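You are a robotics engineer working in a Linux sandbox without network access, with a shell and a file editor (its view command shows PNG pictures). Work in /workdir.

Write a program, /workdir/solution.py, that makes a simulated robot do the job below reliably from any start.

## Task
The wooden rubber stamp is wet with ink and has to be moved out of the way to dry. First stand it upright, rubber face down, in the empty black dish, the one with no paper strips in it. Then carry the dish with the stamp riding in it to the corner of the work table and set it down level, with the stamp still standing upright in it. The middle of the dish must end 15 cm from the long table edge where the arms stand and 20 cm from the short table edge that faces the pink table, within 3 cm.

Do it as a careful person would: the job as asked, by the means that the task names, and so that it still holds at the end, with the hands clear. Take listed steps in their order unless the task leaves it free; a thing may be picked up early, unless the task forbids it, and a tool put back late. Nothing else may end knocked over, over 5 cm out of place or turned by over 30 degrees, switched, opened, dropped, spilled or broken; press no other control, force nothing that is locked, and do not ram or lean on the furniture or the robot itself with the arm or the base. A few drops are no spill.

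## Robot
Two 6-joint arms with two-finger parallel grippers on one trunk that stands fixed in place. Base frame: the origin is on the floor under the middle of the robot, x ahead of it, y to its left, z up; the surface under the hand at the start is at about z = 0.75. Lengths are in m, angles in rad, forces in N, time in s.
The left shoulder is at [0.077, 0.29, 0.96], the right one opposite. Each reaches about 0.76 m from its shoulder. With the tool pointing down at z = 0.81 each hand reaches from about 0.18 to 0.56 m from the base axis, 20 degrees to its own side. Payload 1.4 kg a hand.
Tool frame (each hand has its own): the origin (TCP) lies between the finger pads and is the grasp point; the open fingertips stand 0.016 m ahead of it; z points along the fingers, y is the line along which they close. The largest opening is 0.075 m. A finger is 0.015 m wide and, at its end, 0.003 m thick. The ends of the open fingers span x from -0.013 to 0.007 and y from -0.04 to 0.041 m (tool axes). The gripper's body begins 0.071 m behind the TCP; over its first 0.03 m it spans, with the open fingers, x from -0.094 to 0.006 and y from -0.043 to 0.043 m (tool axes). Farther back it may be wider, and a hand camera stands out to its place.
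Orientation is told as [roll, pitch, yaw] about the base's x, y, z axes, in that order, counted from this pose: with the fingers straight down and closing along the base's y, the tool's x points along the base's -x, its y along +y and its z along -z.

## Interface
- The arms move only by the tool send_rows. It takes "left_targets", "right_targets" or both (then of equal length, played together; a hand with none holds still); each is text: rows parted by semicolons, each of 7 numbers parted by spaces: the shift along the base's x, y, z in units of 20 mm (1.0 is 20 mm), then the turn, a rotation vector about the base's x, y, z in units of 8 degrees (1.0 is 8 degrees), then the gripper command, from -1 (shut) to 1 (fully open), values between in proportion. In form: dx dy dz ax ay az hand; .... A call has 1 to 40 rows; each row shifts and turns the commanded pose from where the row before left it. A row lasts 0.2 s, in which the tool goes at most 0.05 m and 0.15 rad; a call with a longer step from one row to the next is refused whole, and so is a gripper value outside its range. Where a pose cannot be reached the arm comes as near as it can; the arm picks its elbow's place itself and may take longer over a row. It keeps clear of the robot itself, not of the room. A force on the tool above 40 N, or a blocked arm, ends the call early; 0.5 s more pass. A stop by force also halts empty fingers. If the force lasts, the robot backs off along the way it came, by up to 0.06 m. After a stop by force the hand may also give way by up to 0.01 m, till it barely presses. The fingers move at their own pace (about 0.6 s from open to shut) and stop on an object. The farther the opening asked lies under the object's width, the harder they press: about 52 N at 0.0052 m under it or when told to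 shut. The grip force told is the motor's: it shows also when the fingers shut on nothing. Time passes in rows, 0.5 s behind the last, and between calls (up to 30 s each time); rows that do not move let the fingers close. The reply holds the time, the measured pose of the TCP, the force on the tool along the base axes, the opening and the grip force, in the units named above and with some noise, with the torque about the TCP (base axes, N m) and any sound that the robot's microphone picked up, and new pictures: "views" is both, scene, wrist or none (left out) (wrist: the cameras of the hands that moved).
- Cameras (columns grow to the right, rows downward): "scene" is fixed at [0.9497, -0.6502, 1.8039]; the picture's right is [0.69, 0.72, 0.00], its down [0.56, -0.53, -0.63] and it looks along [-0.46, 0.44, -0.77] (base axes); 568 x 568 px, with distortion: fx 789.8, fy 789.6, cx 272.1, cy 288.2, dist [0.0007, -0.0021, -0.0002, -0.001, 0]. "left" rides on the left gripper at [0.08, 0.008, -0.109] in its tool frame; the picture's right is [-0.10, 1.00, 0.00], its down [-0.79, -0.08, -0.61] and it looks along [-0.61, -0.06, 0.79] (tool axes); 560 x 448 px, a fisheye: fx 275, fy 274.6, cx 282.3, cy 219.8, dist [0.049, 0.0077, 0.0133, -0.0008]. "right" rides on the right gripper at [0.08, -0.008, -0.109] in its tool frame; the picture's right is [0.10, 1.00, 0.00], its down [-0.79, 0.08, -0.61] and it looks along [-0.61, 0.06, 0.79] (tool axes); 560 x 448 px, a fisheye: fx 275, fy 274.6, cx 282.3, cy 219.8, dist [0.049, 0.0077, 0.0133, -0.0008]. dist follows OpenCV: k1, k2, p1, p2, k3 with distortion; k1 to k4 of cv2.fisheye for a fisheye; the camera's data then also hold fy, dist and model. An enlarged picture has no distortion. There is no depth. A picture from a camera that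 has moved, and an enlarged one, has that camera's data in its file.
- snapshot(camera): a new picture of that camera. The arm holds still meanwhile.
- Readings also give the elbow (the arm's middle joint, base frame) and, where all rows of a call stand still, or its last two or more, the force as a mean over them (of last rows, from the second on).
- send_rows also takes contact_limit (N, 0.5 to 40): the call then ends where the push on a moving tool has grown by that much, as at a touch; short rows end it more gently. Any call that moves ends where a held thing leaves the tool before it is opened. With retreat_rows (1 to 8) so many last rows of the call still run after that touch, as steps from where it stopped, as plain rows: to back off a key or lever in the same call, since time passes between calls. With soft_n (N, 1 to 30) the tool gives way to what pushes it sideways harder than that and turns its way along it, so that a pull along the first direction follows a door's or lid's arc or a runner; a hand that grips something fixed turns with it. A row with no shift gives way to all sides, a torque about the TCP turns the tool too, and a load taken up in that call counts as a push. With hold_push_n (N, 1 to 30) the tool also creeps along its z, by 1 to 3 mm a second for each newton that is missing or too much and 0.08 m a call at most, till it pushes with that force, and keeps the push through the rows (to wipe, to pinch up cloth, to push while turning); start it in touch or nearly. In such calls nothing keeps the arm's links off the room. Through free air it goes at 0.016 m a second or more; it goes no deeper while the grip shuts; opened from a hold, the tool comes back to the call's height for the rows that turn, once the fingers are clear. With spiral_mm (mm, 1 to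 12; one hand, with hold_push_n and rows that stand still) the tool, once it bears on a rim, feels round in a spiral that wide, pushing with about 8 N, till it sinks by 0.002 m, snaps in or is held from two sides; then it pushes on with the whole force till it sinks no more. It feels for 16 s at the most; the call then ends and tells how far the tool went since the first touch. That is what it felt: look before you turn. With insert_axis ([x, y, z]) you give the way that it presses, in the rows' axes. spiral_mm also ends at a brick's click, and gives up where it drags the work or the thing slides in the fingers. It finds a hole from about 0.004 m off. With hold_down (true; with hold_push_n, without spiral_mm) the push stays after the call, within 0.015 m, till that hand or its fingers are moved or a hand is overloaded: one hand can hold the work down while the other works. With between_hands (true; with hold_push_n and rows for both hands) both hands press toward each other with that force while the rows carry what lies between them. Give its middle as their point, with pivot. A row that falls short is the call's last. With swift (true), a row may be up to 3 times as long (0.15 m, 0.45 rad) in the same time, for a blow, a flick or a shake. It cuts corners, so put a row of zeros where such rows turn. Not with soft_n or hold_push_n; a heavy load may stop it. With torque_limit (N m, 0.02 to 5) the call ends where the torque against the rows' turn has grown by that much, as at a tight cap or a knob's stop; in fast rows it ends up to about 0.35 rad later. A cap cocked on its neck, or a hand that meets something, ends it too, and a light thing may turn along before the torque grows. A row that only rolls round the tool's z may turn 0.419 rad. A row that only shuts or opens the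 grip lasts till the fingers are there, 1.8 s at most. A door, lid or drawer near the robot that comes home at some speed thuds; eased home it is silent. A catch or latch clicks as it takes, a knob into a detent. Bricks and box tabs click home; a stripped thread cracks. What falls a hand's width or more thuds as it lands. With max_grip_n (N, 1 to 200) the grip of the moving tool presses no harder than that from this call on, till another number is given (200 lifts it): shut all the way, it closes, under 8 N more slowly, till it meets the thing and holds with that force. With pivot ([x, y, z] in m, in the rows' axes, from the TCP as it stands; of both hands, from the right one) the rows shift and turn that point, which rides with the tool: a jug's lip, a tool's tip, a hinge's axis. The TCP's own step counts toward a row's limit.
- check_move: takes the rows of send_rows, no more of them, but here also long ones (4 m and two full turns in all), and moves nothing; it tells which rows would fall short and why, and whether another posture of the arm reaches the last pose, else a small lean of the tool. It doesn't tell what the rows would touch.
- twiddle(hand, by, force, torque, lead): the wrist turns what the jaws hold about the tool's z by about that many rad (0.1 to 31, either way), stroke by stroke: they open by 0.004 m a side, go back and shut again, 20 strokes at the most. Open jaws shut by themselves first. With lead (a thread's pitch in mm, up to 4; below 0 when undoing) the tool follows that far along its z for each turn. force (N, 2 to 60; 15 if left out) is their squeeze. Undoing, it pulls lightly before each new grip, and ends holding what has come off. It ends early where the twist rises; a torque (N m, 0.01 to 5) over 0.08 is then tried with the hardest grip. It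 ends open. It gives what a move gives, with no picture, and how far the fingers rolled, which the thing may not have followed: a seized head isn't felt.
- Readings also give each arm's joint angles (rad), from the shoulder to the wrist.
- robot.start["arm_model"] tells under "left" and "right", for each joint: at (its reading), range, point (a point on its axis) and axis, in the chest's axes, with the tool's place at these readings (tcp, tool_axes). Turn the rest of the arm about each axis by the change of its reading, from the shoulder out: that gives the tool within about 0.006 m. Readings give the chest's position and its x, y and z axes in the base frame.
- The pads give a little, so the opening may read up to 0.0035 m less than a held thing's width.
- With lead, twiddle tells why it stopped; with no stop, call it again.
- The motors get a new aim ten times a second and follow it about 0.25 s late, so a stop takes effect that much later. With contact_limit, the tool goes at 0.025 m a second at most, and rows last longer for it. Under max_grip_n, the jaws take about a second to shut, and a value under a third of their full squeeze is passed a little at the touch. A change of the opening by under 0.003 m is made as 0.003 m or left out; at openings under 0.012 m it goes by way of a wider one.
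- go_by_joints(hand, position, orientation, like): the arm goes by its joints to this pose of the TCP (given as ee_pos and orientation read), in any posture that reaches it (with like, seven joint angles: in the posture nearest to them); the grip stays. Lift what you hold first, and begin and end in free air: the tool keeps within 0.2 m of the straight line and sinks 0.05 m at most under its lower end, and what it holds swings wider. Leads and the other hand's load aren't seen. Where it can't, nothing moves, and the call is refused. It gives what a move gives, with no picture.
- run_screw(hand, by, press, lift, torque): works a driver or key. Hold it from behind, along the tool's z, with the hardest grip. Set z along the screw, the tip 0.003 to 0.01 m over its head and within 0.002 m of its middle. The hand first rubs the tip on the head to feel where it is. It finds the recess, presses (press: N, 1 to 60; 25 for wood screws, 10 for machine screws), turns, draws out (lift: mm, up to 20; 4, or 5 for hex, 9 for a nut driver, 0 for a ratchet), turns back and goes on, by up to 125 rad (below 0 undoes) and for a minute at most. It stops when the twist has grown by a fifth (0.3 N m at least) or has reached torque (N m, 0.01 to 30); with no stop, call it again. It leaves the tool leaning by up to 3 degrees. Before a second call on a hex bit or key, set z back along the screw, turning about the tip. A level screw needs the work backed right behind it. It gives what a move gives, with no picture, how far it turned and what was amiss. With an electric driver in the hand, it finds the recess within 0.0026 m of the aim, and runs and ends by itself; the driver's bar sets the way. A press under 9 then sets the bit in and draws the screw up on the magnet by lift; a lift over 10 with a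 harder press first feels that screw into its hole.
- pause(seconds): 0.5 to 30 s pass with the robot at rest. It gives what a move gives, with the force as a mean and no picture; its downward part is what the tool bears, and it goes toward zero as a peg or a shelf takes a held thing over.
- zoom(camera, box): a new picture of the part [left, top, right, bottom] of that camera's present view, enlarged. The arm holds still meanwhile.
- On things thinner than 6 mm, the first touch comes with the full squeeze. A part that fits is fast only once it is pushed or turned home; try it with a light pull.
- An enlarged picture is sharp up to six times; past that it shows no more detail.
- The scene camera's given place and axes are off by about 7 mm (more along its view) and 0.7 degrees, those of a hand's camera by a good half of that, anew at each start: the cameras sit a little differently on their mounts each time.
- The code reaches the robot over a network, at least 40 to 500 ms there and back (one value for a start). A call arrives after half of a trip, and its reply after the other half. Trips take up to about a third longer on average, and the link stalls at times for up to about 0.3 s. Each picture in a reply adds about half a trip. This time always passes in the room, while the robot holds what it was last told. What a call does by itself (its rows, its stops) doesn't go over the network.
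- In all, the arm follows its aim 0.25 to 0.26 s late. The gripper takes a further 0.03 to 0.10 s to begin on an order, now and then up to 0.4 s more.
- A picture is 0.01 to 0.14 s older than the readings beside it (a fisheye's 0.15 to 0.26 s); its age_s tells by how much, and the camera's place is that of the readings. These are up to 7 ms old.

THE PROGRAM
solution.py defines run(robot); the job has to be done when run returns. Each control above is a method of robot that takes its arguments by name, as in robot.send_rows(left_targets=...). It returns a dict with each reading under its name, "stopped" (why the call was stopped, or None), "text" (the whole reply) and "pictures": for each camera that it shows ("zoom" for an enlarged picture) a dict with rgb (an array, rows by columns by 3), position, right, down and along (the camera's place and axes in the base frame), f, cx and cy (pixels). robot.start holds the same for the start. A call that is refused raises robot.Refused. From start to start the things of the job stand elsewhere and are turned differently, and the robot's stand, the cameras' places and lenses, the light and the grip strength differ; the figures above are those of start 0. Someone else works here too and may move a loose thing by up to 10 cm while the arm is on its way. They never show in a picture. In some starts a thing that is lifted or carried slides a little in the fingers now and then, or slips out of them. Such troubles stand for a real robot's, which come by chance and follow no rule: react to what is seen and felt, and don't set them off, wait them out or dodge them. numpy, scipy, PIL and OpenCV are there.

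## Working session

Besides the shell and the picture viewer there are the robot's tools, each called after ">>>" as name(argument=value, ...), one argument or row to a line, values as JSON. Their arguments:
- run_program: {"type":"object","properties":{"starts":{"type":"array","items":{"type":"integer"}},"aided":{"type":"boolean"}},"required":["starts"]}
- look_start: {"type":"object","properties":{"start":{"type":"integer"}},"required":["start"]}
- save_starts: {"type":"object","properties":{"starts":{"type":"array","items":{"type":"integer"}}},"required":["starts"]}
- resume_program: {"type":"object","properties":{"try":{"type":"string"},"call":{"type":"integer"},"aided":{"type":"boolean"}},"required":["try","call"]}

Start 0 reads:
time_s: 0.0
left_ee_pos: [0.3113, 0.1254, 0.9891]
left_orientation: [0.005, -0.007, 0.0]
left_contact_force: [-1.0, -0.2, 0.5]
left_ft_torque: [0.0, 0.01, 0.0]
left_gripper_width: 0.0751
left_grasp_force: 0.1
left_joint angles: [0.538, 0.271, 0.0, 1.48, 1.388, 1.578, 0.538]
left_elbow: [0.138, 0.2541, 1.2139]
right_ee_pos: [0.3703, -0.2184, 0.944]
right_orientation: [0.005, 0.005, -0.002]
right_contact_force: [0.5, 0.1, -0.4]
right_ft_torque: [0.01, 0.01, 0.0]
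right_gripper_width: 0.0751
right_grasp_force: 0.0
right_joint angles: [0.223, 0.363, 0.0, 1.539, 1.244, 1.566, 0.225]
right_elbow: [0.171, -0.275, 1.2069]
chest position: [-0.0, -0.0, 0.9602]
chest axes: [[1.0, -0.0002, 0.0], [0.0002, 1.0, 0.0], [0.0, 0.0, 1.0]]
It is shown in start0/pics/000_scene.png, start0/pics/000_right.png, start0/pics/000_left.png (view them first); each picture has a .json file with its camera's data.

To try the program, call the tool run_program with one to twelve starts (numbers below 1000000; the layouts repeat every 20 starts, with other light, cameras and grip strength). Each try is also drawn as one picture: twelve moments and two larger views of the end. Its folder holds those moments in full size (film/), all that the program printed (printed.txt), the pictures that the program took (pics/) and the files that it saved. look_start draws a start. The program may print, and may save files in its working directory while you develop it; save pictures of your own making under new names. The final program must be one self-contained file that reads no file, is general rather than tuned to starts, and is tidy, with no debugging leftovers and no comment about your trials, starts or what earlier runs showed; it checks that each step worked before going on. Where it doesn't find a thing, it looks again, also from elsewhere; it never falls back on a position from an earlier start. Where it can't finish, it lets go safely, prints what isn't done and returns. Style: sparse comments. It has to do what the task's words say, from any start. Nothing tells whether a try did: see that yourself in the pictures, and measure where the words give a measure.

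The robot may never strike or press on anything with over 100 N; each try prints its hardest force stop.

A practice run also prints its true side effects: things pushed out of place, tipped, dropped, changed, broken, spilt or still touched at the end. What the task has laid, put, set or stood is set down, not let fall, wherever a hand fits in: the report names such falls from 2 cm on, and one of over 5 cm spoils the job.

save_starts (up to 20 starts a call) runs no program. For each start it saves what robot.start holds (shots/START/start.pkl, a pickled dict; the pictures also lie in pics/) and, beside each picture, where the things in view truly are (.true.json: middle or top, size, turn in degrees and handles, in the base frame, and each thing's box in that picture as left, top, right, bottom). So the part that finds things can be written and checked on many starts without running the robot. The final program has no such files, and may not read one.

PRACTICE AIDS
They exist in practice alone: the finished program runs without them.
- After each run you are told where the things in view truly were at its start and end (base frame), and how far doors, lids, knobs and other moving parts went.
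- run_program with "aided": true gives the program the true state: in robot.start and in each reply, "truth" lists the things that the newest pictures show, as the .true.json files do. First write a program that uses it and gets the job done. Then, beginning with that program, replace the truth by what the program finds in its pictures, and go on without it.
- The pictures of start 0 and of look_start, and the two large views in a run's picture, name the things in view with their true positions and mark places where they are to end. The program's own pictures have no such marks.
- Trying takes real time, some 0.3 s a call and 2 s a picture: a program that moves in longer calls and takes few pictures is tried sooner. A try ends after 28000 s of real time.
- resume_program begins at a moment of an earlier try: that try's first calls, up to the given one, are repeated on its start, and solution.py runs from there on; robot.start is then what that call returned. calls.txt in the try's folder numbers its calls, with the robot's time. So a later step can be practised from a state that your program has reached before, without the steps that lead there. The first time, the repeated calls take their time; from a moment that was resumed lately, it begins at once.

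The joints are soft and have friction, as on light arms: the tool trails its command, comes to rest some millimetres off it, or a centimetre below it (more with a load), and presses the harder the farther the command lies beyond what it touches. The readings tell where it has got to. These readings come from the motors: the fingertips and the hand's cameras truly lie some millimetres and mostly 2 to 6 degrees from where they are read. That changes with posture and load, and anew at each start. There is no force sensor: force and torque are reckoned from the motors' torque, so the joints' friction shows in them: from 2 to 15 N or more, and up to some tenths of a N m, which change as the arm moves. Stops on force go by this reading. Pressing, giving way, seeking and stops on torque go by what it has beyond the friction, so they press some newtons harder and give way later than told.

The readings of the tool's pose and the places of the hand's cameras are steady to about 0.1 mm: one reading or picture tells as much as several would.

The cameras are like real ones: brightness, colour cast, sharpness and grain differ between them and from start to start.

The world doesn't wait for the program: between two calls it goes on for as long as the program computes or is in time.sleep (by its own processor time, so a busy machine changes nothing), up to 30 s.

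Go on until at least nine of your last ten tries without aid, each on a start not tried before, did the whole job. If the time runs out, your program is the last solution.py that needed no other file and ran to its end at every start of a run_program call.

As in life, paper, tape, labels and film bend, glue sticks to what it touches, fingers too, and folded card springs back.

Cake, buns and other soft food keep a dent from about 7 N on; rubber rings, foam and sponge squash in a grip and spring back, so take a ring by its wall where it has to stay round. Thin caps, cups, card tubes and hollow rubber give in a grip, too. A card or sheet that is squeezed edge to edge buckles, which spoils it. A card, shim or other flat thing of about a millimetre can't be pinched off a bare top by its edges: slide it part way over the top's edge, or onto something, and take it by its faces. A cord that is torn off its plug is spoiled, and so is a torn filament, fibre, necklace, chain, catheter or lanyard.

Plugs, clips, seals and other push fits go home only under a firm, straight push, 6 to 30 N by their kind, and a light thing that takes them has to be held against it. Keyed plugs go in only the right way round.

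```bash
cd /workdir; ls -laR . | head -50; cat start0/pics/*.json; nproc; python3 -c "import cv2, scipy, numpy; print(cv2.__version__, scipy.__version__, numpy.__version__)"
```

```text
.:
total 16
drwxr-xr-x  4 agent agent 4096 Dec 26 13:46 .
drwxr-xr-x 22 root  root  4096 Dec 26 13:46 ..
drwxr-xr-x  2 agent agent 4096 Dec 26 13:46 pics
drwxr-xr-x  3 agent agent 4096 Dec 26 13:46 start0

./pics:
total 8
drwxr-xr-x 2 agent agent 4096 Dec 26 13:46 .
drwxr-xr-x 4 agent agent 4096 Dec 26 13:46 ..

./start0:
total 12
drwxr-xr-x 3 agent agent 4096 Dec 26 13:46 .
drwxr-xr-x 4 agent agent 4096 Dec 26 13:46 ..
drwxr-xr-x 2 agent agent 4096 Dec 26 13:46 pics

./start0/pics:
total 1072
drwxr-xr-x 2 agent agent   4096 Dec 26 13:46 .
drwxr-xr-x 3 agent agent   4096 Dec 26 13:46 ..
-rw-r--r-- 1 agent agent    272 Jan  1  1970 000_left.json
-rw-r--r-- 1 agent agent 299191 Jan  1  1970 000_left.png
-rw-r--r-- 1 agent agent    274 Jan  1  1970 000_right.json
-rw-r--r-- 1 agent agent 314678 Jan  1  1970 000_right.png
-rw-r--r-- 1 agent agent    275 Jan  1  1970 000_scene.json
-rw-r--r-- 1 agent agent 455049 Jan  1  1970 000_scene.png
{"position": [0.2303, 0.1327, 1.0984], "right": [0.095, 0.9955, 0.005], "down": [0.7825, -0.0777, 0.6178], "along": [0.6154, -0.0548, -0.7862], "f": 275.0, "cx": 282.3, "cy": 219.8, "fy": 274.6, "dist": [0.049, 0.0077, 0.0133, -0.0008], "model": "fisheye", "age_s": 0.182}{"position": [0.2903, -0.2265, 1.0541], "right": [-0.0975, 0.9952, 0.0054], "down": [0.7896, 0.0741, 0.6091], "along": [0.6058, 0.0636, -0.7931], "f": 275.0, "cx": 282.3, "cy": 219.8, "fy": 274.6, "dist": [0.049, 0.0077, 0.0133, -0.0008], "model": "fisheye", "age_s": 0.249}{"position": [0.9497, -0.6502, 1.8039], "right": [0.6896, 0.7242, 0.0], "down": [0.5598, -0.533, -0.6344], "along": [-0.4594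, 0.4375, -0.773], "f": 789.8, "cx": 272.1, "cy": 288.2, "fy": 789.6, "dist": [0.0007, -0.0021, -0.0002, -0.001, 0], "model": "radial", "age_s": 0.043}2
4.12.0 1.16.1 2.3.5
```

View /workdir/start0/pics/000_scene.png

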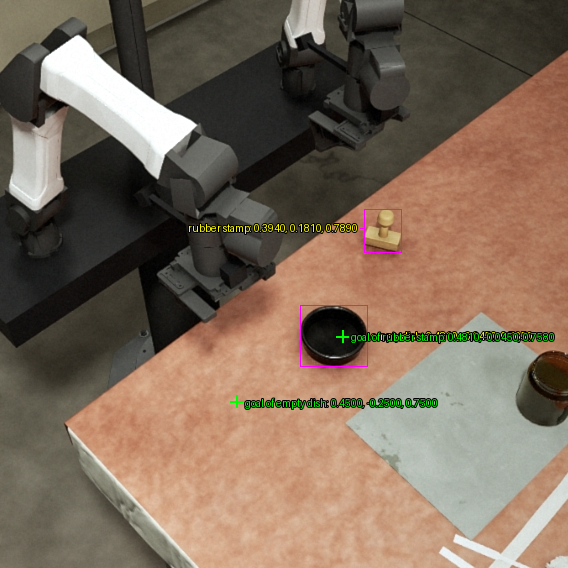

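View /workdir/start0/pics/000_right.png

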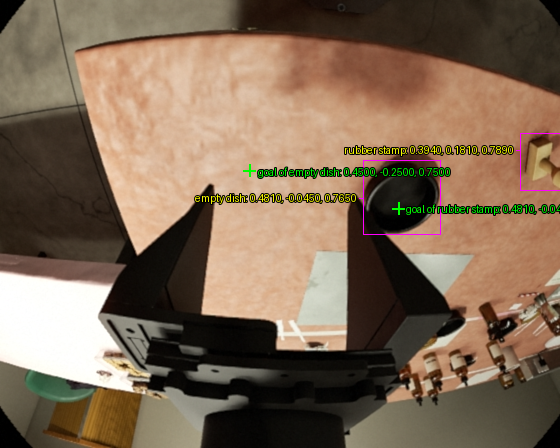

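View /workdir/start0/pics/000_left.png

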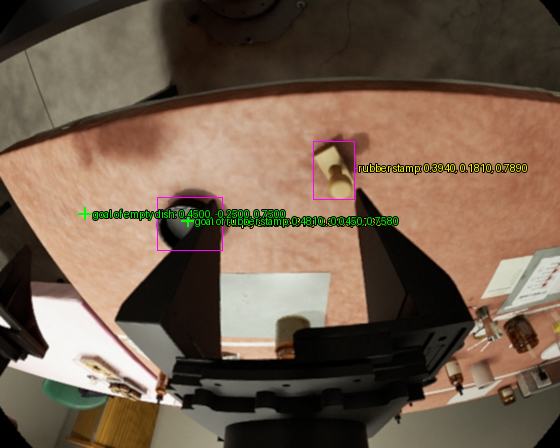

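>>> save_starts(
  starts=[0,1,2,3,4,5,6,7,8,9,10,11,12,13,14,15,16,17,18,19],
)

```text
shots/0: start.pkl, pics/000_scene.true.json, pics/000_right.true.json, pics/000_left.true.json
shots/1: start.pkl, pics/000_scene.true.json, pics/000_right.true.json, pics/000_left.true.json
shots/2: start.pkl, pics/000_scene.true.json, pics/000_right.true.json, pics/000_left.true.json
shots/3: start.pkl, pics/000_scene.true.json, pics/000_right.true.json, pics/000_left.true.json
shots/4: start.pkl, pics/000_scene.true.json, pics/000_right.true.json, pics/000_left.true.json
shots/5: start.pkl, pics/000_scene.true.json, pics/000_right.true.json, pics/000_left.true.json
shots/6: start.pkl, pics/000_scene.true.json, pics/000_right.true.json, pics/000_left.true.json
shots/7: start.pkl, pics/000_scene.true.json, pics/000_right.true.json, pics/000_left.true.json
shots/8: start.pkl, pics/000_scene.true.json, pics/000_right.true.json, pics/000_left.true.json
shots/9: start.pkl, pics/000_scene.true.json, pics/000_right.true.json, pics/000_left.true.json
shots/10: start.pkl, pics/000_scene.true.json, pics/000_right.true.json, pics/000_left.true.json
shots/11: start.pkl, pics/000_scene.true.json, pics/000_right.true.json, pics/000_left.true.json
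shots/12: start.pkl, pics/000_scene.true.json, pics/000_right.true.json, pics/000_left.true.json
shots/13: start.pkl, pics/000_scene.true.json, pics/000_right.true.json, pics/000_left.true.json
shots/14: start.pkl, pics/000_scene.true.json, pics/000_right.true.json, pics/000_left.true.json
shots/15: start.pkl, pics/000_scene.true.json, pics/000_right.true.json, pics/000_left.true.json
shots/16: start.pkl, pics/000_scene.true.json, pics/000_right.true.json, pics/000_left.true.json
shots/17: start.pkl, pics/000_scene.true.json, pics/000_right.true.json, pics/000_left.true.json
shots/18: start.pkl, pics/000_scene.true.json, pics/000_right.true.json, pics/000_left.true.json
shots/19: start.pkl, pics/000_scene.true.json, pics/000_right.true.json, pics/000_left.true.json
```

```bash
cd /workdir; ls shots/0 shots/0/pics; cat shots/0/pics/*.true.json; python3 -c "
import pickle
d=pickle.load(open('shots/0/start.pkl','rb'))
for k,v in d.items():
    if k=='pictures':
        for c,p in v.items(): print(c,{a:(b if a!='rgb' else b.shape) for a,b in p.items()})
    else: print(k,repr(v))
"
python3 -c "
import pickle, numpy as np, cv2
for j in range(5):
  rows=[]
  ims=[]
  for i in range(4*j,4*j+4):
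    d=pickle.load(open(f'shots/{i}/start.pkl','rb'))
    im=d['pictures']['scene']['rgb'][:,:,::-1].copy()
    im=cv2.resize(im,(568,568))
    cv2.putText(im,str(i),(10,30),0,1,(0,255,0),2)
    ims.append(im)
  cv2.imwrite(f'pics/m{j}.png',np.vstack([np.hstack(ims[:2]),np.hstack(ims[2:])]))
"
```

```text
shots/0:
pics
start.pkl

shots/0/pics:
000_left.json
000_left.png
000_left.true.json
000_right.json
000_right.png
000_right.true.json
000_scene.json
000_scene.png
000_scene.true.json
{"time_s": 0.0, "things": [{"name": "rubber stamp", "centre": [0.394, 0.181, 0.789], "size": [0.062, 0.03, 0.078], "yaw": -153.0, "tilt": 0, "foot_top_z": [0.75, 0.828], "box": [313, 141, 354, 199]}, {"name": "empty dish", "centre": [0.481, -0.045, 0.765], "size": [0.103, 0.103, 0.03], "yaw": -94.0, "tilt": 0, "foot_top_z": [0.75, 0.78], "box": [157, 197, 222, 250]}, {"name": "work table corner by the pink table", "top": [0.43, -0.25, 0.75], "size": [0.36, 0.22], "yaw": -90.0}]}{"time_s": 0.0, "things": [{"name": "rubber stamp", "centre": [0.394, 0.181, 0.789], "size": [0.062, 0.03, 0.078], "yaw": -153.0, "tilt": 0, "foot_top_z": [0.75, 0.828], "box": [520, 133, 574, 190]}, {"name": "empty dish", "centre": [0.481, -0.045, 0.765], "size": [0.103, 0.103, 0.03], "yaw": -94.0, "tilt": 0, "foot_top_z": [0.75, 0.78], "box": [363, 160, 440, 234]}, {"name": "work table corner by the pink table", "top": [0.43, -0.25, 0.75], "size": [0.36, 0.22], "yaw": -90.0}]}{"time_s": 0.0, "things": [{"name": "rubber stamp", "centre": [0.394, 0.181, 0.789], "size": [0.062, 0.03, 0.078], "yaw": -153.0, "tilt": 0, "foot_top_z": [0.75, 0.828], "box": [364, 209, 401, 252]}, {"name": "empty dish", "centre": [0.481, -0.045, 0.765], "size": [0.103, 0.103, 0.03], "yaw": -94.0, "tilt": 0, "foot_top_z": [0.75, 0.78], "box":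 [300, 305, 367, 366]}, {"name": "work table corner by the pink table", "top": [0.43, -0.25, 0.75], "size": [0.36, 0.22], "yaw": -90.0}]}stopped None
text 'time_s: 0.0\nleft_ee_pos: [0.3113, 0.1254, 0.9891]\nleft_orientation: [0.005, -0.007, 0.0]\nleft_contact_force: [-1.0, -0.2, 0.5]\nleft_ft_torque: [0.0, 0.01, 0.0]\nleft_gripper_width: 0.0751\nleft_grasp_force: 0.1\nleft_joint angles: [0.538, 0.271, 0.0, 1.48, 1.388, 1.578, 0.538]\nleft_elbow: [0.138, 0.2541, 1.2139]\nright_ee_pos: [0.3703, -0.2184, 0.944]\nright_orientation: [0.005, 0.005, -0.002]\nright_contact_force: [0.5, 0.1, -0.4]\nright_ft_torque: [0.01, 0.01, 0.0]\nright_gripper_width: 0.0751\nright_grasp_force: 0.0\nright_joint angles: [0.223, 0.363, 0.0, 1.539, 1.244, 1.566, 0.225]\nright_elbow: [0.171, -0.275, 1.2069]\nchest position: [-0.0, -0.0, 0.9602]\nchest axes: [[1.0, -0.0002, 0.0], [0.0002, 1.0, 0.0], [0.0, 0.0, 1.0]]'
time_s 0.0
left_ee_pos [0.3113, 0.1254, 0.9891]
left_orientation [0.005, -0.007, 0.0]
left_contact_force [-1.0, -0.2, 0.5]
left_ft_torque [0.0, 0.01, 0.0]
left_gripper_width 0.0751
left_grasp_force 0.1
left_joint angles [0.538, 0.271, 0.0, 1.48, 1.388, 1.578, 0.538]
left_elbow [0.138, 0.2541, 1.2139]
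right_ee_pos [0.3703, -0.2184, 0.944]
right_orientation [0.005, 0.005, -0.002]
right_contact_force [0.5, 0.1, -0.4]
right_ft_torque [0.01, 0.01, 0.0]
right_gripper_width 0.0751
right_grasp_force 0.0
right_joint angles [0.223, 0.363, 0.0, 1.539, 1.244, 1.566, 0.225]
right_elbow [0.171, -0.275, 1.2069]
chest position [-0.0, -0.0, 0.9602]
chest axes [[1.0, -0.0002, 0.0], [0.0002, 1.0, 0.0], [0.0, 0.0, 1.0]]
scene {'position': array([ 0.9497, -0.6502,  1.8039]), 'right': array([0.6896, 0.7242, 0.    ]), 'down': array([ 0.5598, -0.533 , -0.6344]), 'along': array([-0.4594,  0.4375, -0.773 ]), 'f': 789.8, 'cx': 272.1, 'cy': 288.2, 'fy': 789.6, 'dist': array([ 0.0007, -0.0021, -0.0002, -0.001 ,  0.    ]), 'model': 'radial', 'age_s': 0.043, 'rgb': (568, 568, 3)}
right {'position': array([ 0.2903, -0.2265,  1.0541]), 'right': array([-0.0975,  0.9952,  0.0054]), 'down': array([0.7896, 0.0741, 0.6091]), 'along': array([ 0.6058,  0.0636, -0.7931]), 'f': 275.0, 'cx': 282.3, 'cy': 219.8, 'fy': 274.6, 'dist': array([ 0.049 ,  0.0077,  0.0133, -0.0008]), 'model': 'fisheye', 'age_s': 0.249, 'rgb': (448, 560, 3)}
left {'position': array([0.2303, 0.1327, 1.0984]), 'right': array([0.095 , 0.9955, 0.005 ]), 'down': array([ 0.7825, -0.0777,  0.6178]), 'along': array([ 0.6154, -0.0548, -0.7862]), 'f': 275.0, 'cx': 282.3, 'cy': 219.8, 'fy': 274.6, 'dist': array([ 0.049 ,  0.0077,  0.0133, -0.0008]), 'model': 'fisheye', 'age_s': 0.182, 'rgb': (448, 560, 3)}
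arm_model {'left': {'at': [0.53686, 0.27, 0.0, 1.48091, 1.38771, 1.57795, 0.53756], 'range': [[-2.58309, 3.01942], [-1.53589, 2.05949], [0.0, 0.0], [0.03491, 3.05433], [-1.53589, 1.53589], [0.03491, 3.10669], [-2.05949, 2.05949]], 'point': [[0.06, 0.3, -0.0409], [0.0772, 0.2898, 0.0], [0.0772, 0.2898, 0.0], [0.1377, 0.2537, 0.2544], [0.3541, 0.125, 0.2696], [0.3882, 0.1047, 0.1957], [0.3545, 0.125, 0.1603]], 'axis': [[0.0, 0.0, -1.0], [0.5114, 0.8593, 0.0], [0.0, 0.0, 0.0], [0.5114, 0.8593, 0.0], [0.5114, 0.8593, 0.0], [0.8593, -0.5114, 0.003], [-0.0062, -0.0046, 1.0]], 'slides': [False, False, False, False, False, False, False], 'tcp': [0.3113, 0.1256, 0.029], 'tool_axes': [[-1.0, -0.0008, -0.0062], [-0.0008, 1.0, 0.0046], [0.0062, 0.0046, -1.0]]}, 'right': {'at': [0.22393, 0.3625, 0.0, 1.53921, 1.24442, 1.56469, 0.22532], 'range': [[-2.58309, 3.01942], [-1.53589, 2.05949], [0.0, 0.0], [0.03491, 3.05433], [-1.53589, 1.53589], [0.03491, 3.10669], [-2.05949, 2.05949]], 'point': [[0.06, -0.3, -0.0409], [0.0795, -0.2955, 0.0], [0.0795, -0.2955, 0.0], [0.1708, -0.2747, 0.2469], [0.4157, -0.219, 0.224], [0.4539, -0.2103, 0.1498], [0.4152, -0.2189, 0.1147]], 'axis': [[0.0, 0.0, 1.0], [-0.2221, 0.975, 0.0], [0.0, 0.0, 0.0], [-0.2221, 0.975, 0.0], [-0.2221, 0.975, 0.0], [-0.975, -0.2221, 0.0044], [-0.0057, 0.0049, -1.0]], 'slides': [False, False, False, False, False, False, False], 'tcp': [0.3704, -0.2182, -0.016], 'tool_axes': [[-1.0, 0.0013, 0.0057], [0.0014, 1.0, 0.0049], [-0.0057, 0.0049, -1.0]]}}
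```

View /workdir/pics/m0.png

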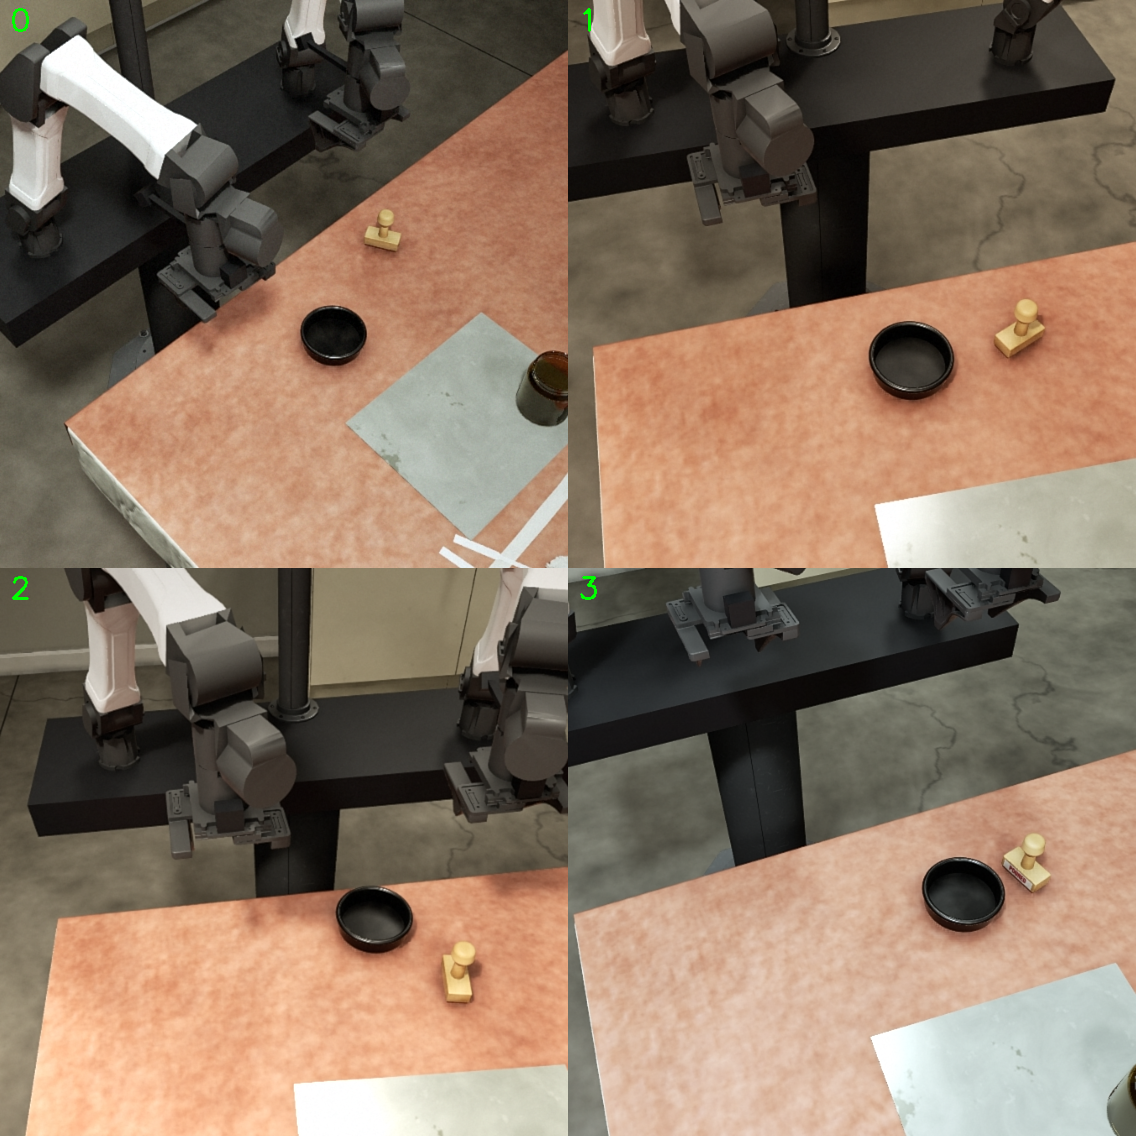

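View /workdir/pics/m1.png

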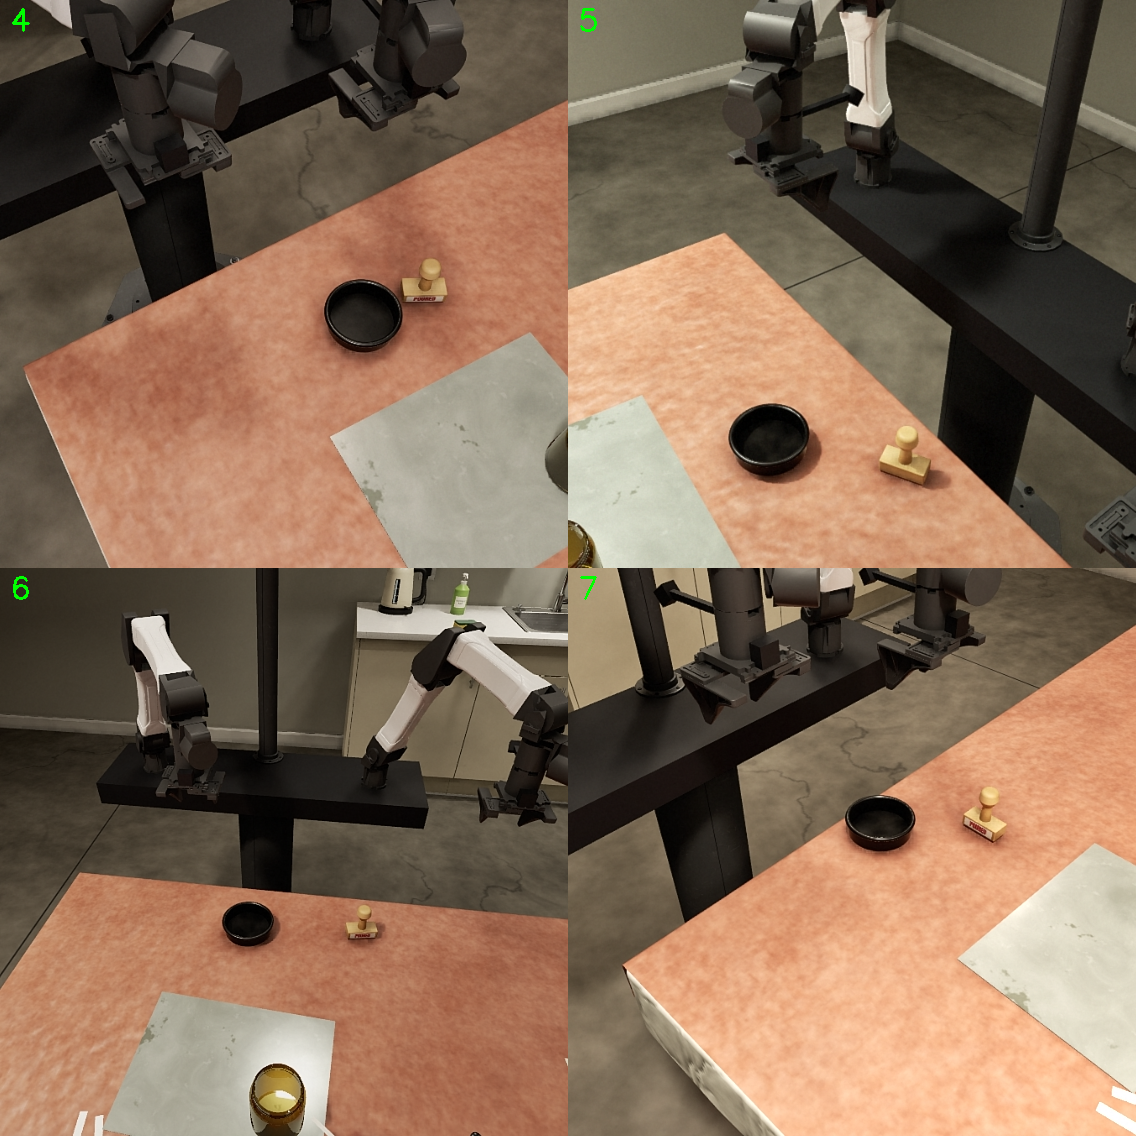

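View /workdir/pics/m2.png

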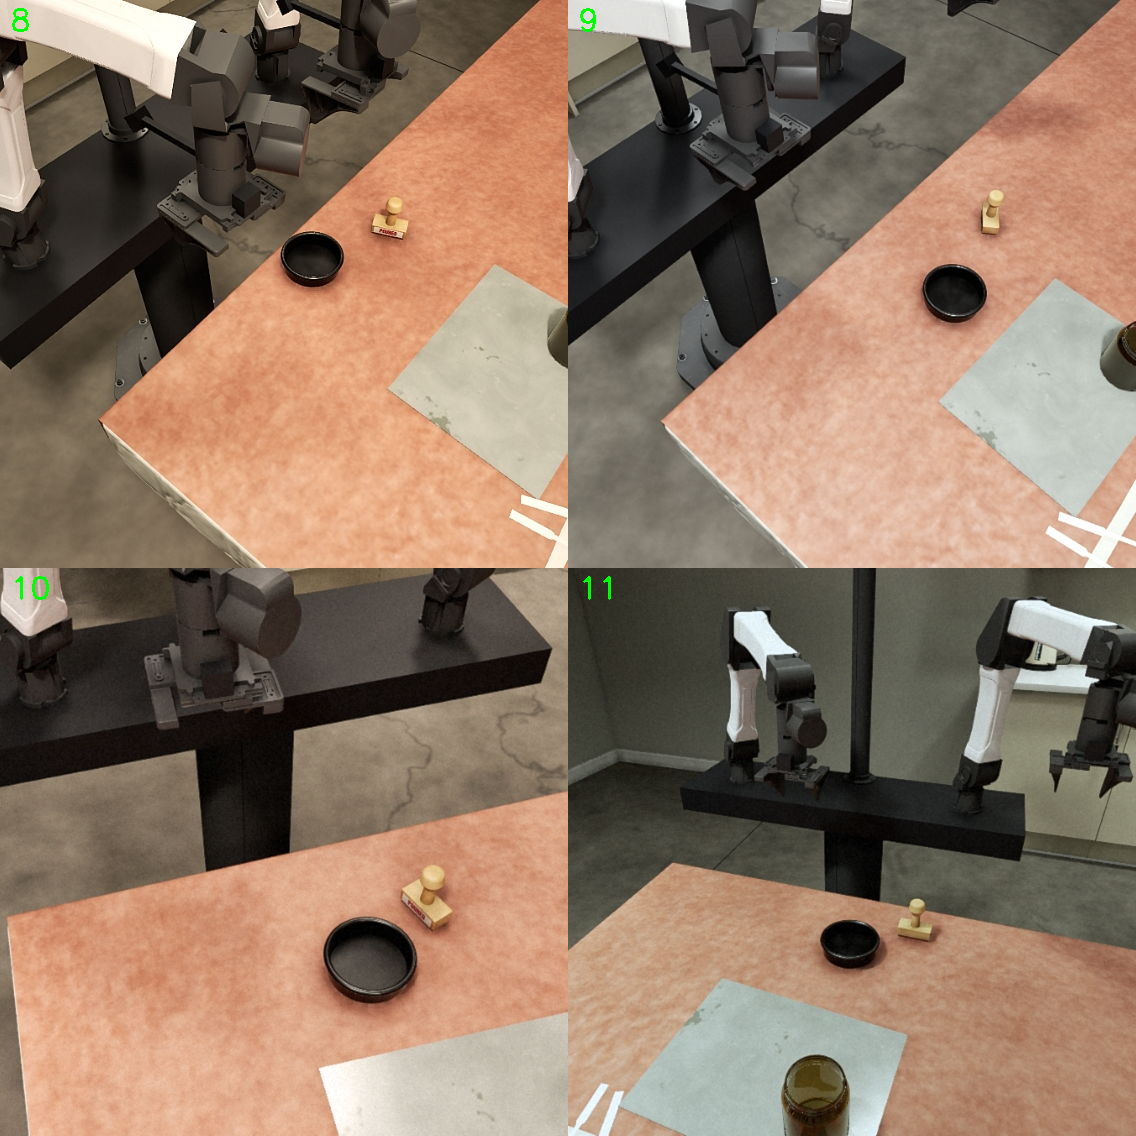

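View /workdir/pics/m3.png

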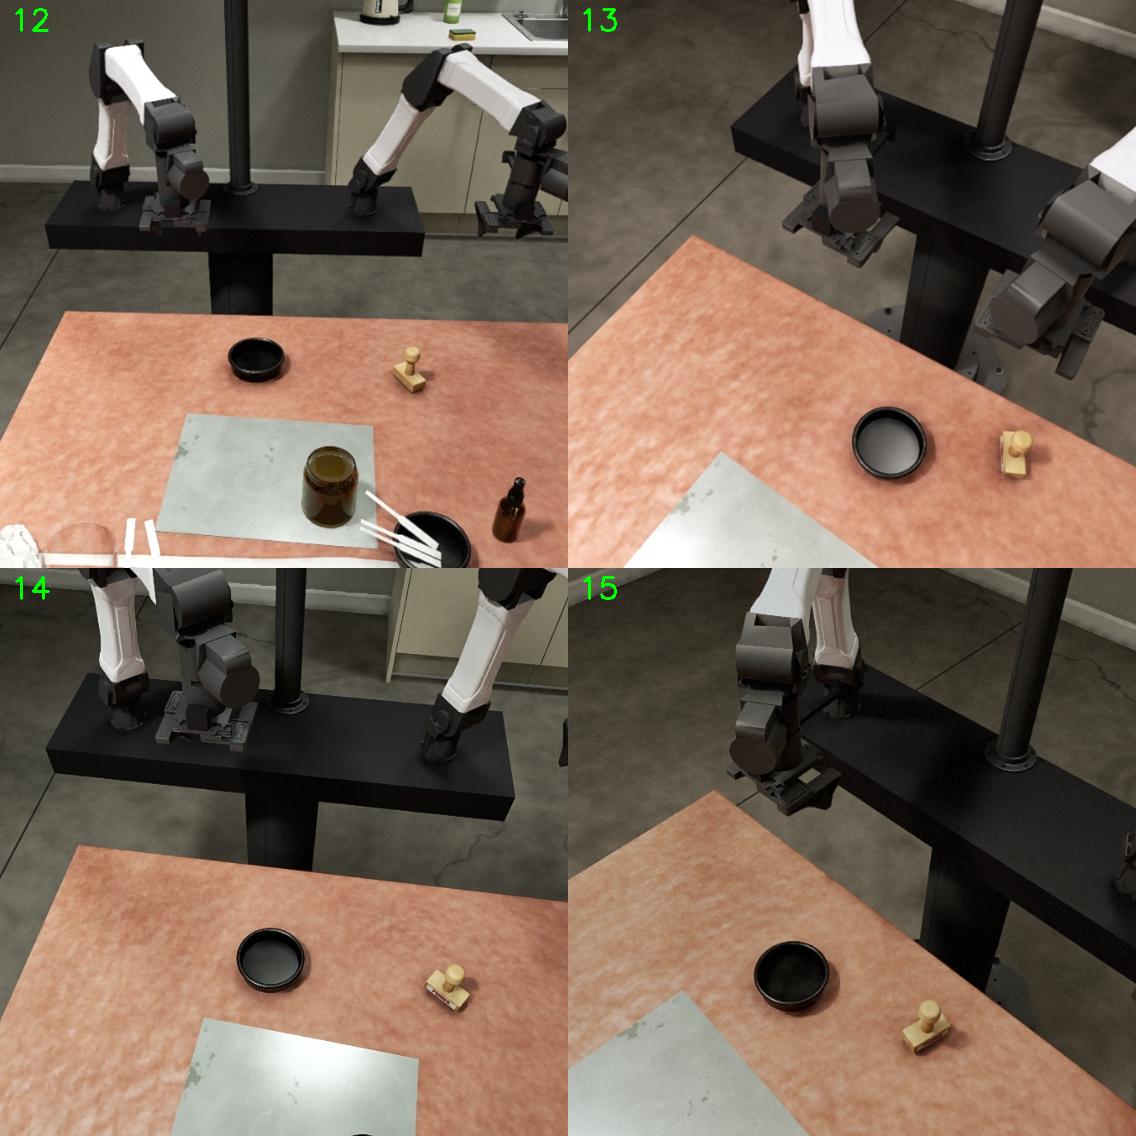

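View /workdir/pics/m4.png

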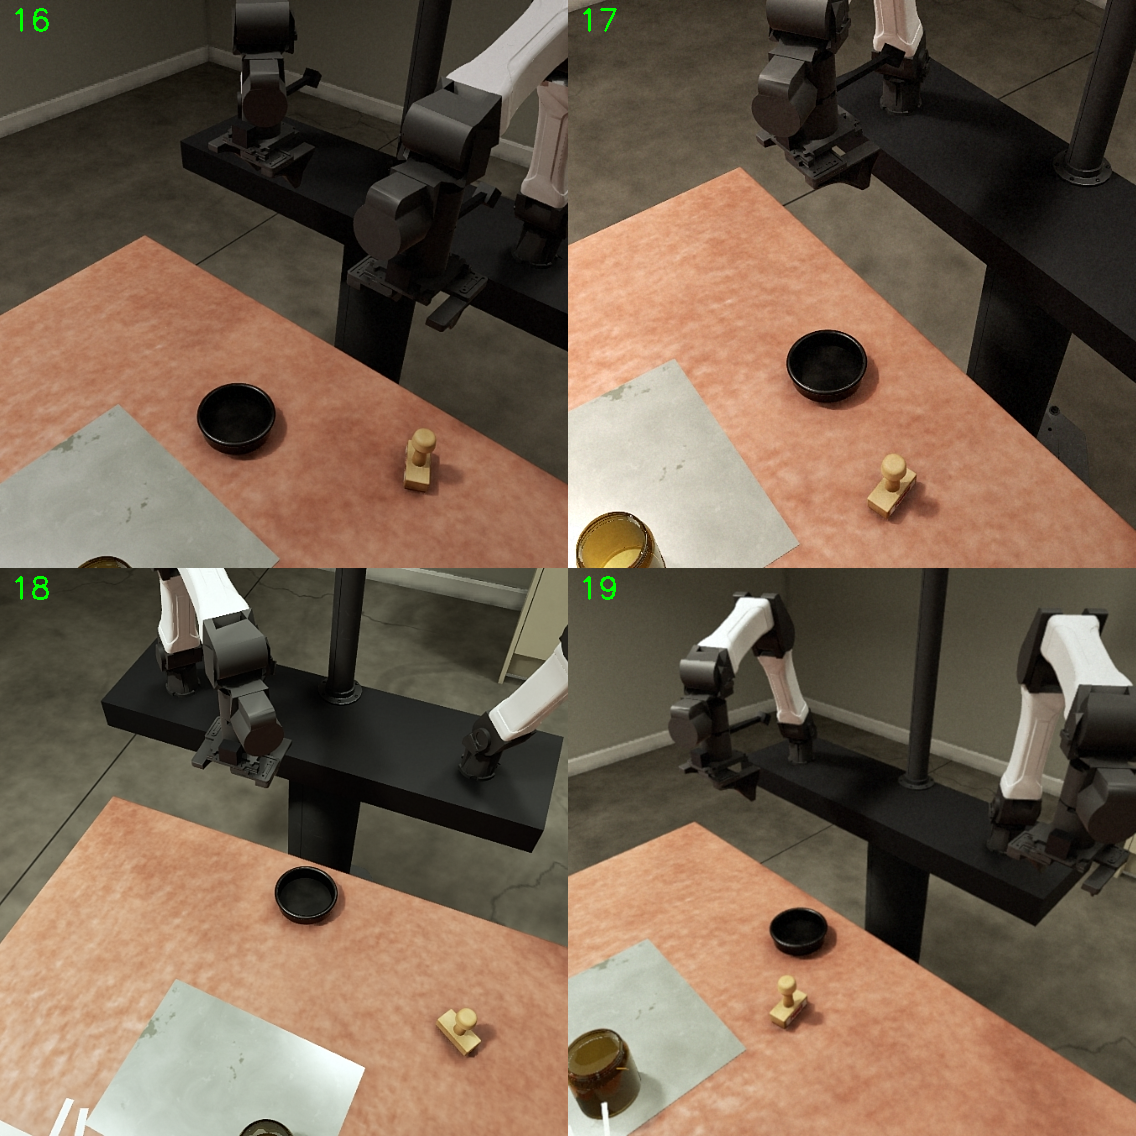

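```bash
cd /workdir; python3 -c "
import pickle, json
for i in range(20):
    d=pickle.load(open(f'shots/{i}/start.pkl','rb'))
    T={}
    for c in ['scene','left','right']:
        for t in json.load(open(f'shots/{i}/pics/000_{c}.true.json'))['things']: T[t['name']]=t
    print(i, d['left_ee_pos'], d['right_ee_pos'], d['pictures']['scene']['position'], d['pictures']['scene']['f'], d['pictures']['scene']['rgb'].shape, d['chest position'])
    for n,t in T.items(): print('    ',n,{k:v for k,v in t.items() if k not in ('name','box')})
"
```

```text
0 [0.3113, 0.1254, 0.9891] [0.3703, -0.2184, 0.944] [ 0.9497 -0.6502  1.8039] 789.8 (568, 568, 3) [-0.0, -0.0, 0.9602]
     rubber stamp {'centre': [0.394, 0.181, 0.789], 'size': [0.062, 0.03, 0.078], 'yaw': -153.0, 'tilt': 0, 'foot_top_z': [0.75, 0.828]}
     empty dish {'centre': [0.481, -0.045, 0.765], 'size': [0.103, 0.103, 0.03], 'yaw': -94.0, 'tilt': 0, 'foot_top_z': [0.75, 0.78]}
     work table corner by the pink table {'top': [0.43, -0.25, 0.75], 'size': [0.36, 0.22], 'yaw': -90.0}
1 [0.3339, 0.5197, 0.946] [0.3593, -0.1629, 0.9446] [ 1.0531 -0.2151  1.61  ] 789.8 (568, 568, 3) [-0.0001, 0.0001, 0.96]
     rubber stamp {'centre': [0.523, 0.149, 0.789], 'size': [0.062, 0.03, 0.078], 'yaw': -69.0, 'tilt': 0, 'foot_top_z': [0.75, 0.828]}
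     empty dish {'centre': [0.529, -0.001, 0.765], 'size': [0.103, 0.103, 0.03], 'yaw': 174.0, 'tilt': 0, 'foot_top_z': [0.75, 0.78]}
     work table corner by the pink table {'top': [0.53, -0.2, 0.75], 'size': [0.36, 0.22], 'yaw': -90.0}
2 [0.3493, 0.1869, 0.945] [0.3656, -0.1469, 0.9444] [ 0.9555 -0.1515  1.4657] 651.7 (568, 568, 3) [0.0001, -0.0001, 0.96]
     rubber stamp {'centre': [0.487, 0.137, 0.789], 'size': [0.062, 0.03, 0.078], 'yaw': 169.0, 'tilt': 0, 'foot_top_z': [0.75, 0.828]}
     empty dish {'centre': [0.376, 0.053, 0.765], 'size': [0.103, 0.103, 0.03], 'yaw': -97.0, 'tilt': 0, 'foot_top_z': [0.75, 0.78]}
     work table corner by the pink table {'top': [0.43, -0.2, 0.75], 'size': [0.36, 0.22], 'yaw': -90.0}
     metal sheet {'centre': [0.729, 0.062, 0.751], 'size': [0.325, 0.245, 0.001], 'yaw': -93.0, 'tilt': 0, 'foot_top_z': [0.75, 0.752]}
3 [0.3164, 0.2368, 1.0171] [0.2657, -0.0661, 1.0113] [ 0.9996 -0.1881  1.5228] 694.8 (568, 568, 3) [-0.0001, -0.0001, 0.9599]
     rubber stamp {'centre': [0.554, 0.242, 0.789], 'size': [0.062, 0.03, 0.078], 'yaw': 15.0, 'tilt': 0, 'foot_top_z': [0.75, 0.828]}
     empty dish {'centre': [0.563, 0.141, 0.765], 'size': [0.103, 0.103, 0.03], 'yaw': 16.0, 'tilt': 0, 'foot_top_z': [0.75, 0.78]}
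     work table corner by the pink table {'top': [0.53, -0.15, 0.75], 'size': [0.36, 0.22], 'yaw': -90.0}
4 [0.3428, 0.197, 0.9668] [0.3178, -0.0974, 0.9772] [ 0.8572 -0.2516  1.5656] 662.5 (568, 568, 3) [0.0, 0.0001, 0.9601]
     rubber stamp {'centre': [0.538, 0.189, 0.789], 'size': [0.062, 0.03, 0.078], 'yaw': 60.0, 'tilt': 0, 'foot_top_z': [0.75, 0.828]}
     empty dish {'centre': [0.53, 0.088, 0.765], 'size': [0.103, 0.103, 0.03], 'yaw': 3.0, 'tilt': 0, 'foot_top_z': [0.75, 0.78]}
     work table corner by the pink table {'top': [0.48, -0.15, 0.75], 'size': [0.36, 0.22], 'yaw': -90.0}
5 [0.323, 0.5262, 0.9458] [0.2947, -0.1556, 0.988] [0.804  0.6369 1.5486] 744.1 (568, 568, 3) [0.0001, -0.0, 0.96]
     rubber stamp {'centre': [0.371, 0.182, 0.789], 'size': [0.062, 0.03, 0.078], 'yaw': -59.0, 'tilt': 0, 'foot_top_z': [0.75, 0.828]}
     empty dish {'centre': [0.495, 0.046, 0.765], 'size': [0.103, 0.103, 0.03], 'yaw': -7.0, 'tilt': 0, 'foot_top_z': [0.75, 0.78]}
     work table corner by the pink table {'top': [0.43, -0.25, 0.75], 'size': [0.36, 0.22], 'yaw': -90.0}
     record card {'centre': [0.698, 0.614, 0.751], 'size': [0.095, 0.135, 0.0], 'yaw': -88.0, 'tilt': 1, 'foot_top_z': [0.75, 0.751]}
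6 [0.3106, 0.5458, 0.9459] [0.3176, -0.102, 0.9447] [1.2    0.1743 1.5242] 477.8 (568, 568, 3) [0.0, -0.0001, 0.9601]
     rubber stamp {'centre': [0.504, 0.276, 0.789], 'size': [0.062, 0.03, 0.078], 'yaw': 101.0, 'tilt': 0, 'foot_top_z': [0.75, 0.828]}
     empty dish {'centre': [0.522, 0.039, 0.765], 'size': [0.103, 0.103, 0.03], 'yaw': -48.0, 'tilt': 0, 'foot_top_z': [0.75, 0.78]}
     work table corner by the pink table {'top': [0.53, -0.2, 0.75], 'size': [0.36, 0.22], 'yaw': -90.0}
7 [0.3349, 0.2099, 0.9443] [0.2645, -0.0701, 0.9791] [ 0.8858 -0.4961  1.3964] 632.8 (568, 568, 3) [0.0001, -0.0, 0.9601]
     rubber stamp {'centre': [0.525, 0.187, 0.789], 'size': [0.062, 0.03, 0.078], 'yaw': -2.0, 'tilt': 0, 'foot_top_z': [0.75, 0.828]}
     empty dish {'centre': [0.41, 0.073, 0.765], 'size': [0.103, 0.103, 0.03], 'yaw': 172.0, 'tilt': 0, 'foot_top_z': [0.75, 0.78]}
     work table corner by the pink table {'top': [0.48, -0.15, 0.75], 'size': [0.36, 0.22], 'yaw': -90.0}
8 [0.3068, 0.1335, 0.9998] [0.2993, -0.1467, 0.9715] [ 0.7101 -0.5075  1.5358] 578.5 (568, 568, 3) [0.0002, -0.0001, 0.96]
     rubber stamp {'centre': [0.429, 0.18, 0.789], 'size': [0.062, 0.03, 0.078], 'yaw': 22.0, 'tilt': 0, 'foot_top_z': [0.75, 0.828]}
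     empty dish {'centre': [0.367, 0.027, 0.765], 'size': [0.103, 0.103, 0.03], 'yaw': 119.0, 'tilt': 0, 'foot_top_z': [0.75, 0.78]}
     work table corner by the pink table {'top': [0.43, -0.2, 0.75], 'size': [0.36, 0.22], 'yaw': -90.0}
9 [0.2467, 0.4837, 0.9944] [0.2545, -0.0956, 1.0139] [ 0.7757 -0.4544  1.6186] 587.1 (568, 568, 3) [0.0, 0.0001, 0.9598]
     rubber stamp {'centre': [0.505, 0.261, 0.789], 'size': [0.062, 0.03, 0.078], 'yaw': -55.0, 'tilt': 0, 'foot_top_z': [0.75, 0.828]}
     empty dish {'centre': [0.554, 0.076, 0.765], 'size': [0.103, 0.103, 0.03], 'yaw': -131.0, 'tilt': 0, 'foot_top_z': [0.75, 0.78]}
     work table corner by the pink table {'top': [0.48, -0.2, 0.75], 'size': [0.36, 0.22], 'yaw': -90.0}
10 [0.2707, 0.4546, 0.9817] [0.3096, -0.1204, 0.989] [ 1.0056 -0.2631  1.5615] 789.8 (568, 568, 3) [-0.0002, -0.0, 0.9601]
     rubber stamp {'centre': [0.486, 0.101, 0.789], 'size': [0.062, 0.03, 0.078], 'yaw': 18.0, 'tilt': 0, 'foot_top_z': [0.75, 0.828]}
     empty dish {'centre': [0.544, 0.003, 0.765], 'size': [0.103, 0.103, 0.03], 'yaw': 86.0, 'tilt': 0, 'foot_top_z': [0.75, 0.78]}
     work table corner by the pink table {'top': [0.48, -0.2, 0.75], 'size': [0.36, 0.22], 'yaw': -90.0}
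11 [0.2273, 0.4988, 1.0084] [0.2695, -0.0385, 0.9452] [1.1681 0.3358 1.3611] 481.6 (568, 568, 3) [0.0, -0.0001, 0.96]
     rubber stamp {'centre': [0.432, 0.248, 0.789], 'size': [0.062, 0.03, 0.078], 'yaw': -90.0, 'tilt': 0, 'foot_top_z': [0.75, 0.828]}
     empty dish {'centre': [0.513, 0.143, 0.765], 'size': [0.103, 0.103, 0.03], 'yaw': 85.0, 'tilt': 0, 'foot_top_z': [0.75, 0.78]}
     work table corner by the pink table {'top': [0.48, -0.15, 0.75], 'size': [0.36, 0.22], 'yaw': -90.0}
12 [0.291, 0.5702, 0.9405] [0.3234, -0.0805, 0.9456] [1.5188 0.1373 1.5996] 680.3 (568, 568, 3) [0.0001, 0.0002, 0.9599]
     rubber stamp {'centre': [0.549, 0.357, 0.789], 'size': [0.062, 0.03, 0.078], 'yaw': -150.0, 'tilt': 0, 'foot_top_z': [0.75, 0.828]}
     empty dish {'centre': [0.515, 0.071, 0.765], 'size': [0.103, 0.103, 0.03], 'yaw': -165.0, 'tilt': 0, 'foot_top_z': [0.75, 0.78]}
     work table corner by the pink table {'top': [0.48, -0.15, 0.75], 'size': [0.36, 0.22], 'yaw': -90.0}
13 [0.3279, 0.219, 0.944] [0.3251, -0.0701, 0.9444] [0.821  0.2216 1.626 ] 602.4 (568, 568, 3) [-0.0001, 0.0001, 0.9601]
     rubber stamp {'centre': [0.431, 0.273, 0.789], 'size': [0.062, 0.03, 0.078], 'yaw': 26.0, 'tilt': 0, 'foot_top_z': [0.75, 0.828]}
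     empty dish {'centre': [0.514, 0.113, 0.765], 'size': [0.103, 0.103, 0.03], 'yaw': -23.0, 'tilt': 0, 'foot_top_z': [0.75, 0.78]}
     work table corner by the pink table {'top': [0.48, -0.2, 0.75], 'size': [0.36, 0.22], 'yaw': -90.0}
14 [0.2373, 0.4874, 1.0249] [0.2602, -0.0785, 1.016] [0.9502 0.1104 1.6238] 598.6 (568, 568, 3) [0.0001, 0.0, 0.96]
     rubber stamp {'centre': [0.506, 0.322, 0.789], 'size': [0.062, 0.03, 0.078], 'yaw': 54.0, 'tilt': 0, 'foot_top_z': [0.75, 0.828]}
     empty dish {'centre': [0.496, 0.044, 0.765], 'size': [0.103, 0.103, 0.03], 'yaw': 72.0, 'tilt': 0, 'foot_top_z': [0.75, 0.78]}
     work table corner by the pink table {'top': [0.43, -0.15, 0.75], 'size': [0.36, 0.22], 'yaw': -90.0}
15 [0.26, 0.4653, 0.966] [0.3128, -0.1146, 0.9448] [0.8067 0.4391 1.624 ] 695.8 (568, 568, 3) [-0.0, -0.0, 0.9599]
     rubber stamp {'centre': [0.407, 0.204, 0.789], 'size': [0.062, 0.03, 0.078], 'yaw': 166.0, 'tilt': 0, 'foot_top_z': [0.75, 0.828]}
     empty dish {'centre': [0.478, 0.011, 0.765], 'size': [0.103, 0.103, 0.03], 'yaw': 176.0, 'tilt': 0, 'foot_top_z': [0.75, 0.78]}
     work table corner by the pink table {'top': [0.43, -0.2, 0.75], 'size': [0.36, 0.22], 'yaw': -90.0}
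16 [0.3729, 0.2669, 0.9444] [0.2661, -0.0582, 0.9706] [0.9187 0.4915 1.4402] 595.7 (568, 568, 3) [-0.0001, -0.0001, 0.9601]
     rubber stamp {'centre': [0.46, 0.339, 0.789], 'size': [0.062, 0.03, 0.078], 'yaw': 28.0, 'tilt': 0, 'foot_top_z': [0.75, 0.828]}
     empty dish {'centre': [0.562, 0.112, 0.765], 'size': [0.103, 0.103, 0.03], 'yaw': 106.0, 'tilt': 0, 'foot_top_z': [0.75, 0.78]}
     work table corner by the pink table {'top': [0.48, -0.15, 0.75], 'size': [0.36, 0.22], 'yaw': -90.0}
17 [0.2647, 0.4566, 0.9883] [0.3133, -0.1143, 0.9674] [0.7963 0.5106 1.5954] 766.3 (568, 568, 3) [0.0001, -0.0002, 0.96]
     rubber stamp {'centre': [0.493, 0.198, 0.789], 'size': [0.062, 0.03, 0.078], 'yaw': -165.0, 'tilt': 0, 'foot_top_z': [0.75, 0.828]}
     empty dish {'centre': [0.446, 0.006, 0.765], 'size': [0.103, 0.103, 0.03], 'yaw': 63.0, 'tilt': 0, 'foot_top_z': [0.75, 0.78]}
     work table corner by the pink table {'top': [0.43, -0.25, 0.75], 'size': [0.36, 0.22], 'yaw': -90.0}
18 [0.2646, 0.5835, 0.946] [0.271, -0.0397, 0.9443] [0.9257 0.2756 1.6739] 614.1 (568, 568, 3) [0.0, -0.0002, 0.9599]
     rubber stamp {'centre': [0.516, 0.392, 0.789], 'size': [0.062, 0.03, 0.078], 'yaw': -122.0, 'tilt': 0, 'foot_top_z': [0.75, 0.828]}
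     empty dish {'centre': [0.38, 0.095, 0.765], 'size': [0.103, 0.103, 0.03], 'yaw': 47.0, 'tilt': 0, 'foot_top_z': [0.75, 0.78]}
     work table corner by the pink table {'top': [0.43, -0.15, 0.75], 'size': [0.36, 0.22], 'yaw': -90.0}
19 [0.241, 0.4865, 0.983] [0.3667, -0.1451, 0.9443] [0.9019 0.6611 1.4327] 516.6 (568, 568, 3) [0.0, -0.0, 0.9601]
     rubber stamp {'centre': [0.577, 0.227, 0.789], 'size': [0.062, 0.03, 0.078], 'yaw': -169.0, 'tilt': 0, 'foot_top_z': [0.75, 0.828]}
     empty dish {'centre': [0.449, 0.11, 0.765], 'size': [0.103, 0.103, 0.03], 'yaw': -81.0, 'tilt': 0, 'foot_top_z': [0.75, 0.78]}
     work table corner by the pink table {'top': [0.48, -0.2, 0.75], 'size': [0.36, 0.22], 'yaw': -90.0}
```

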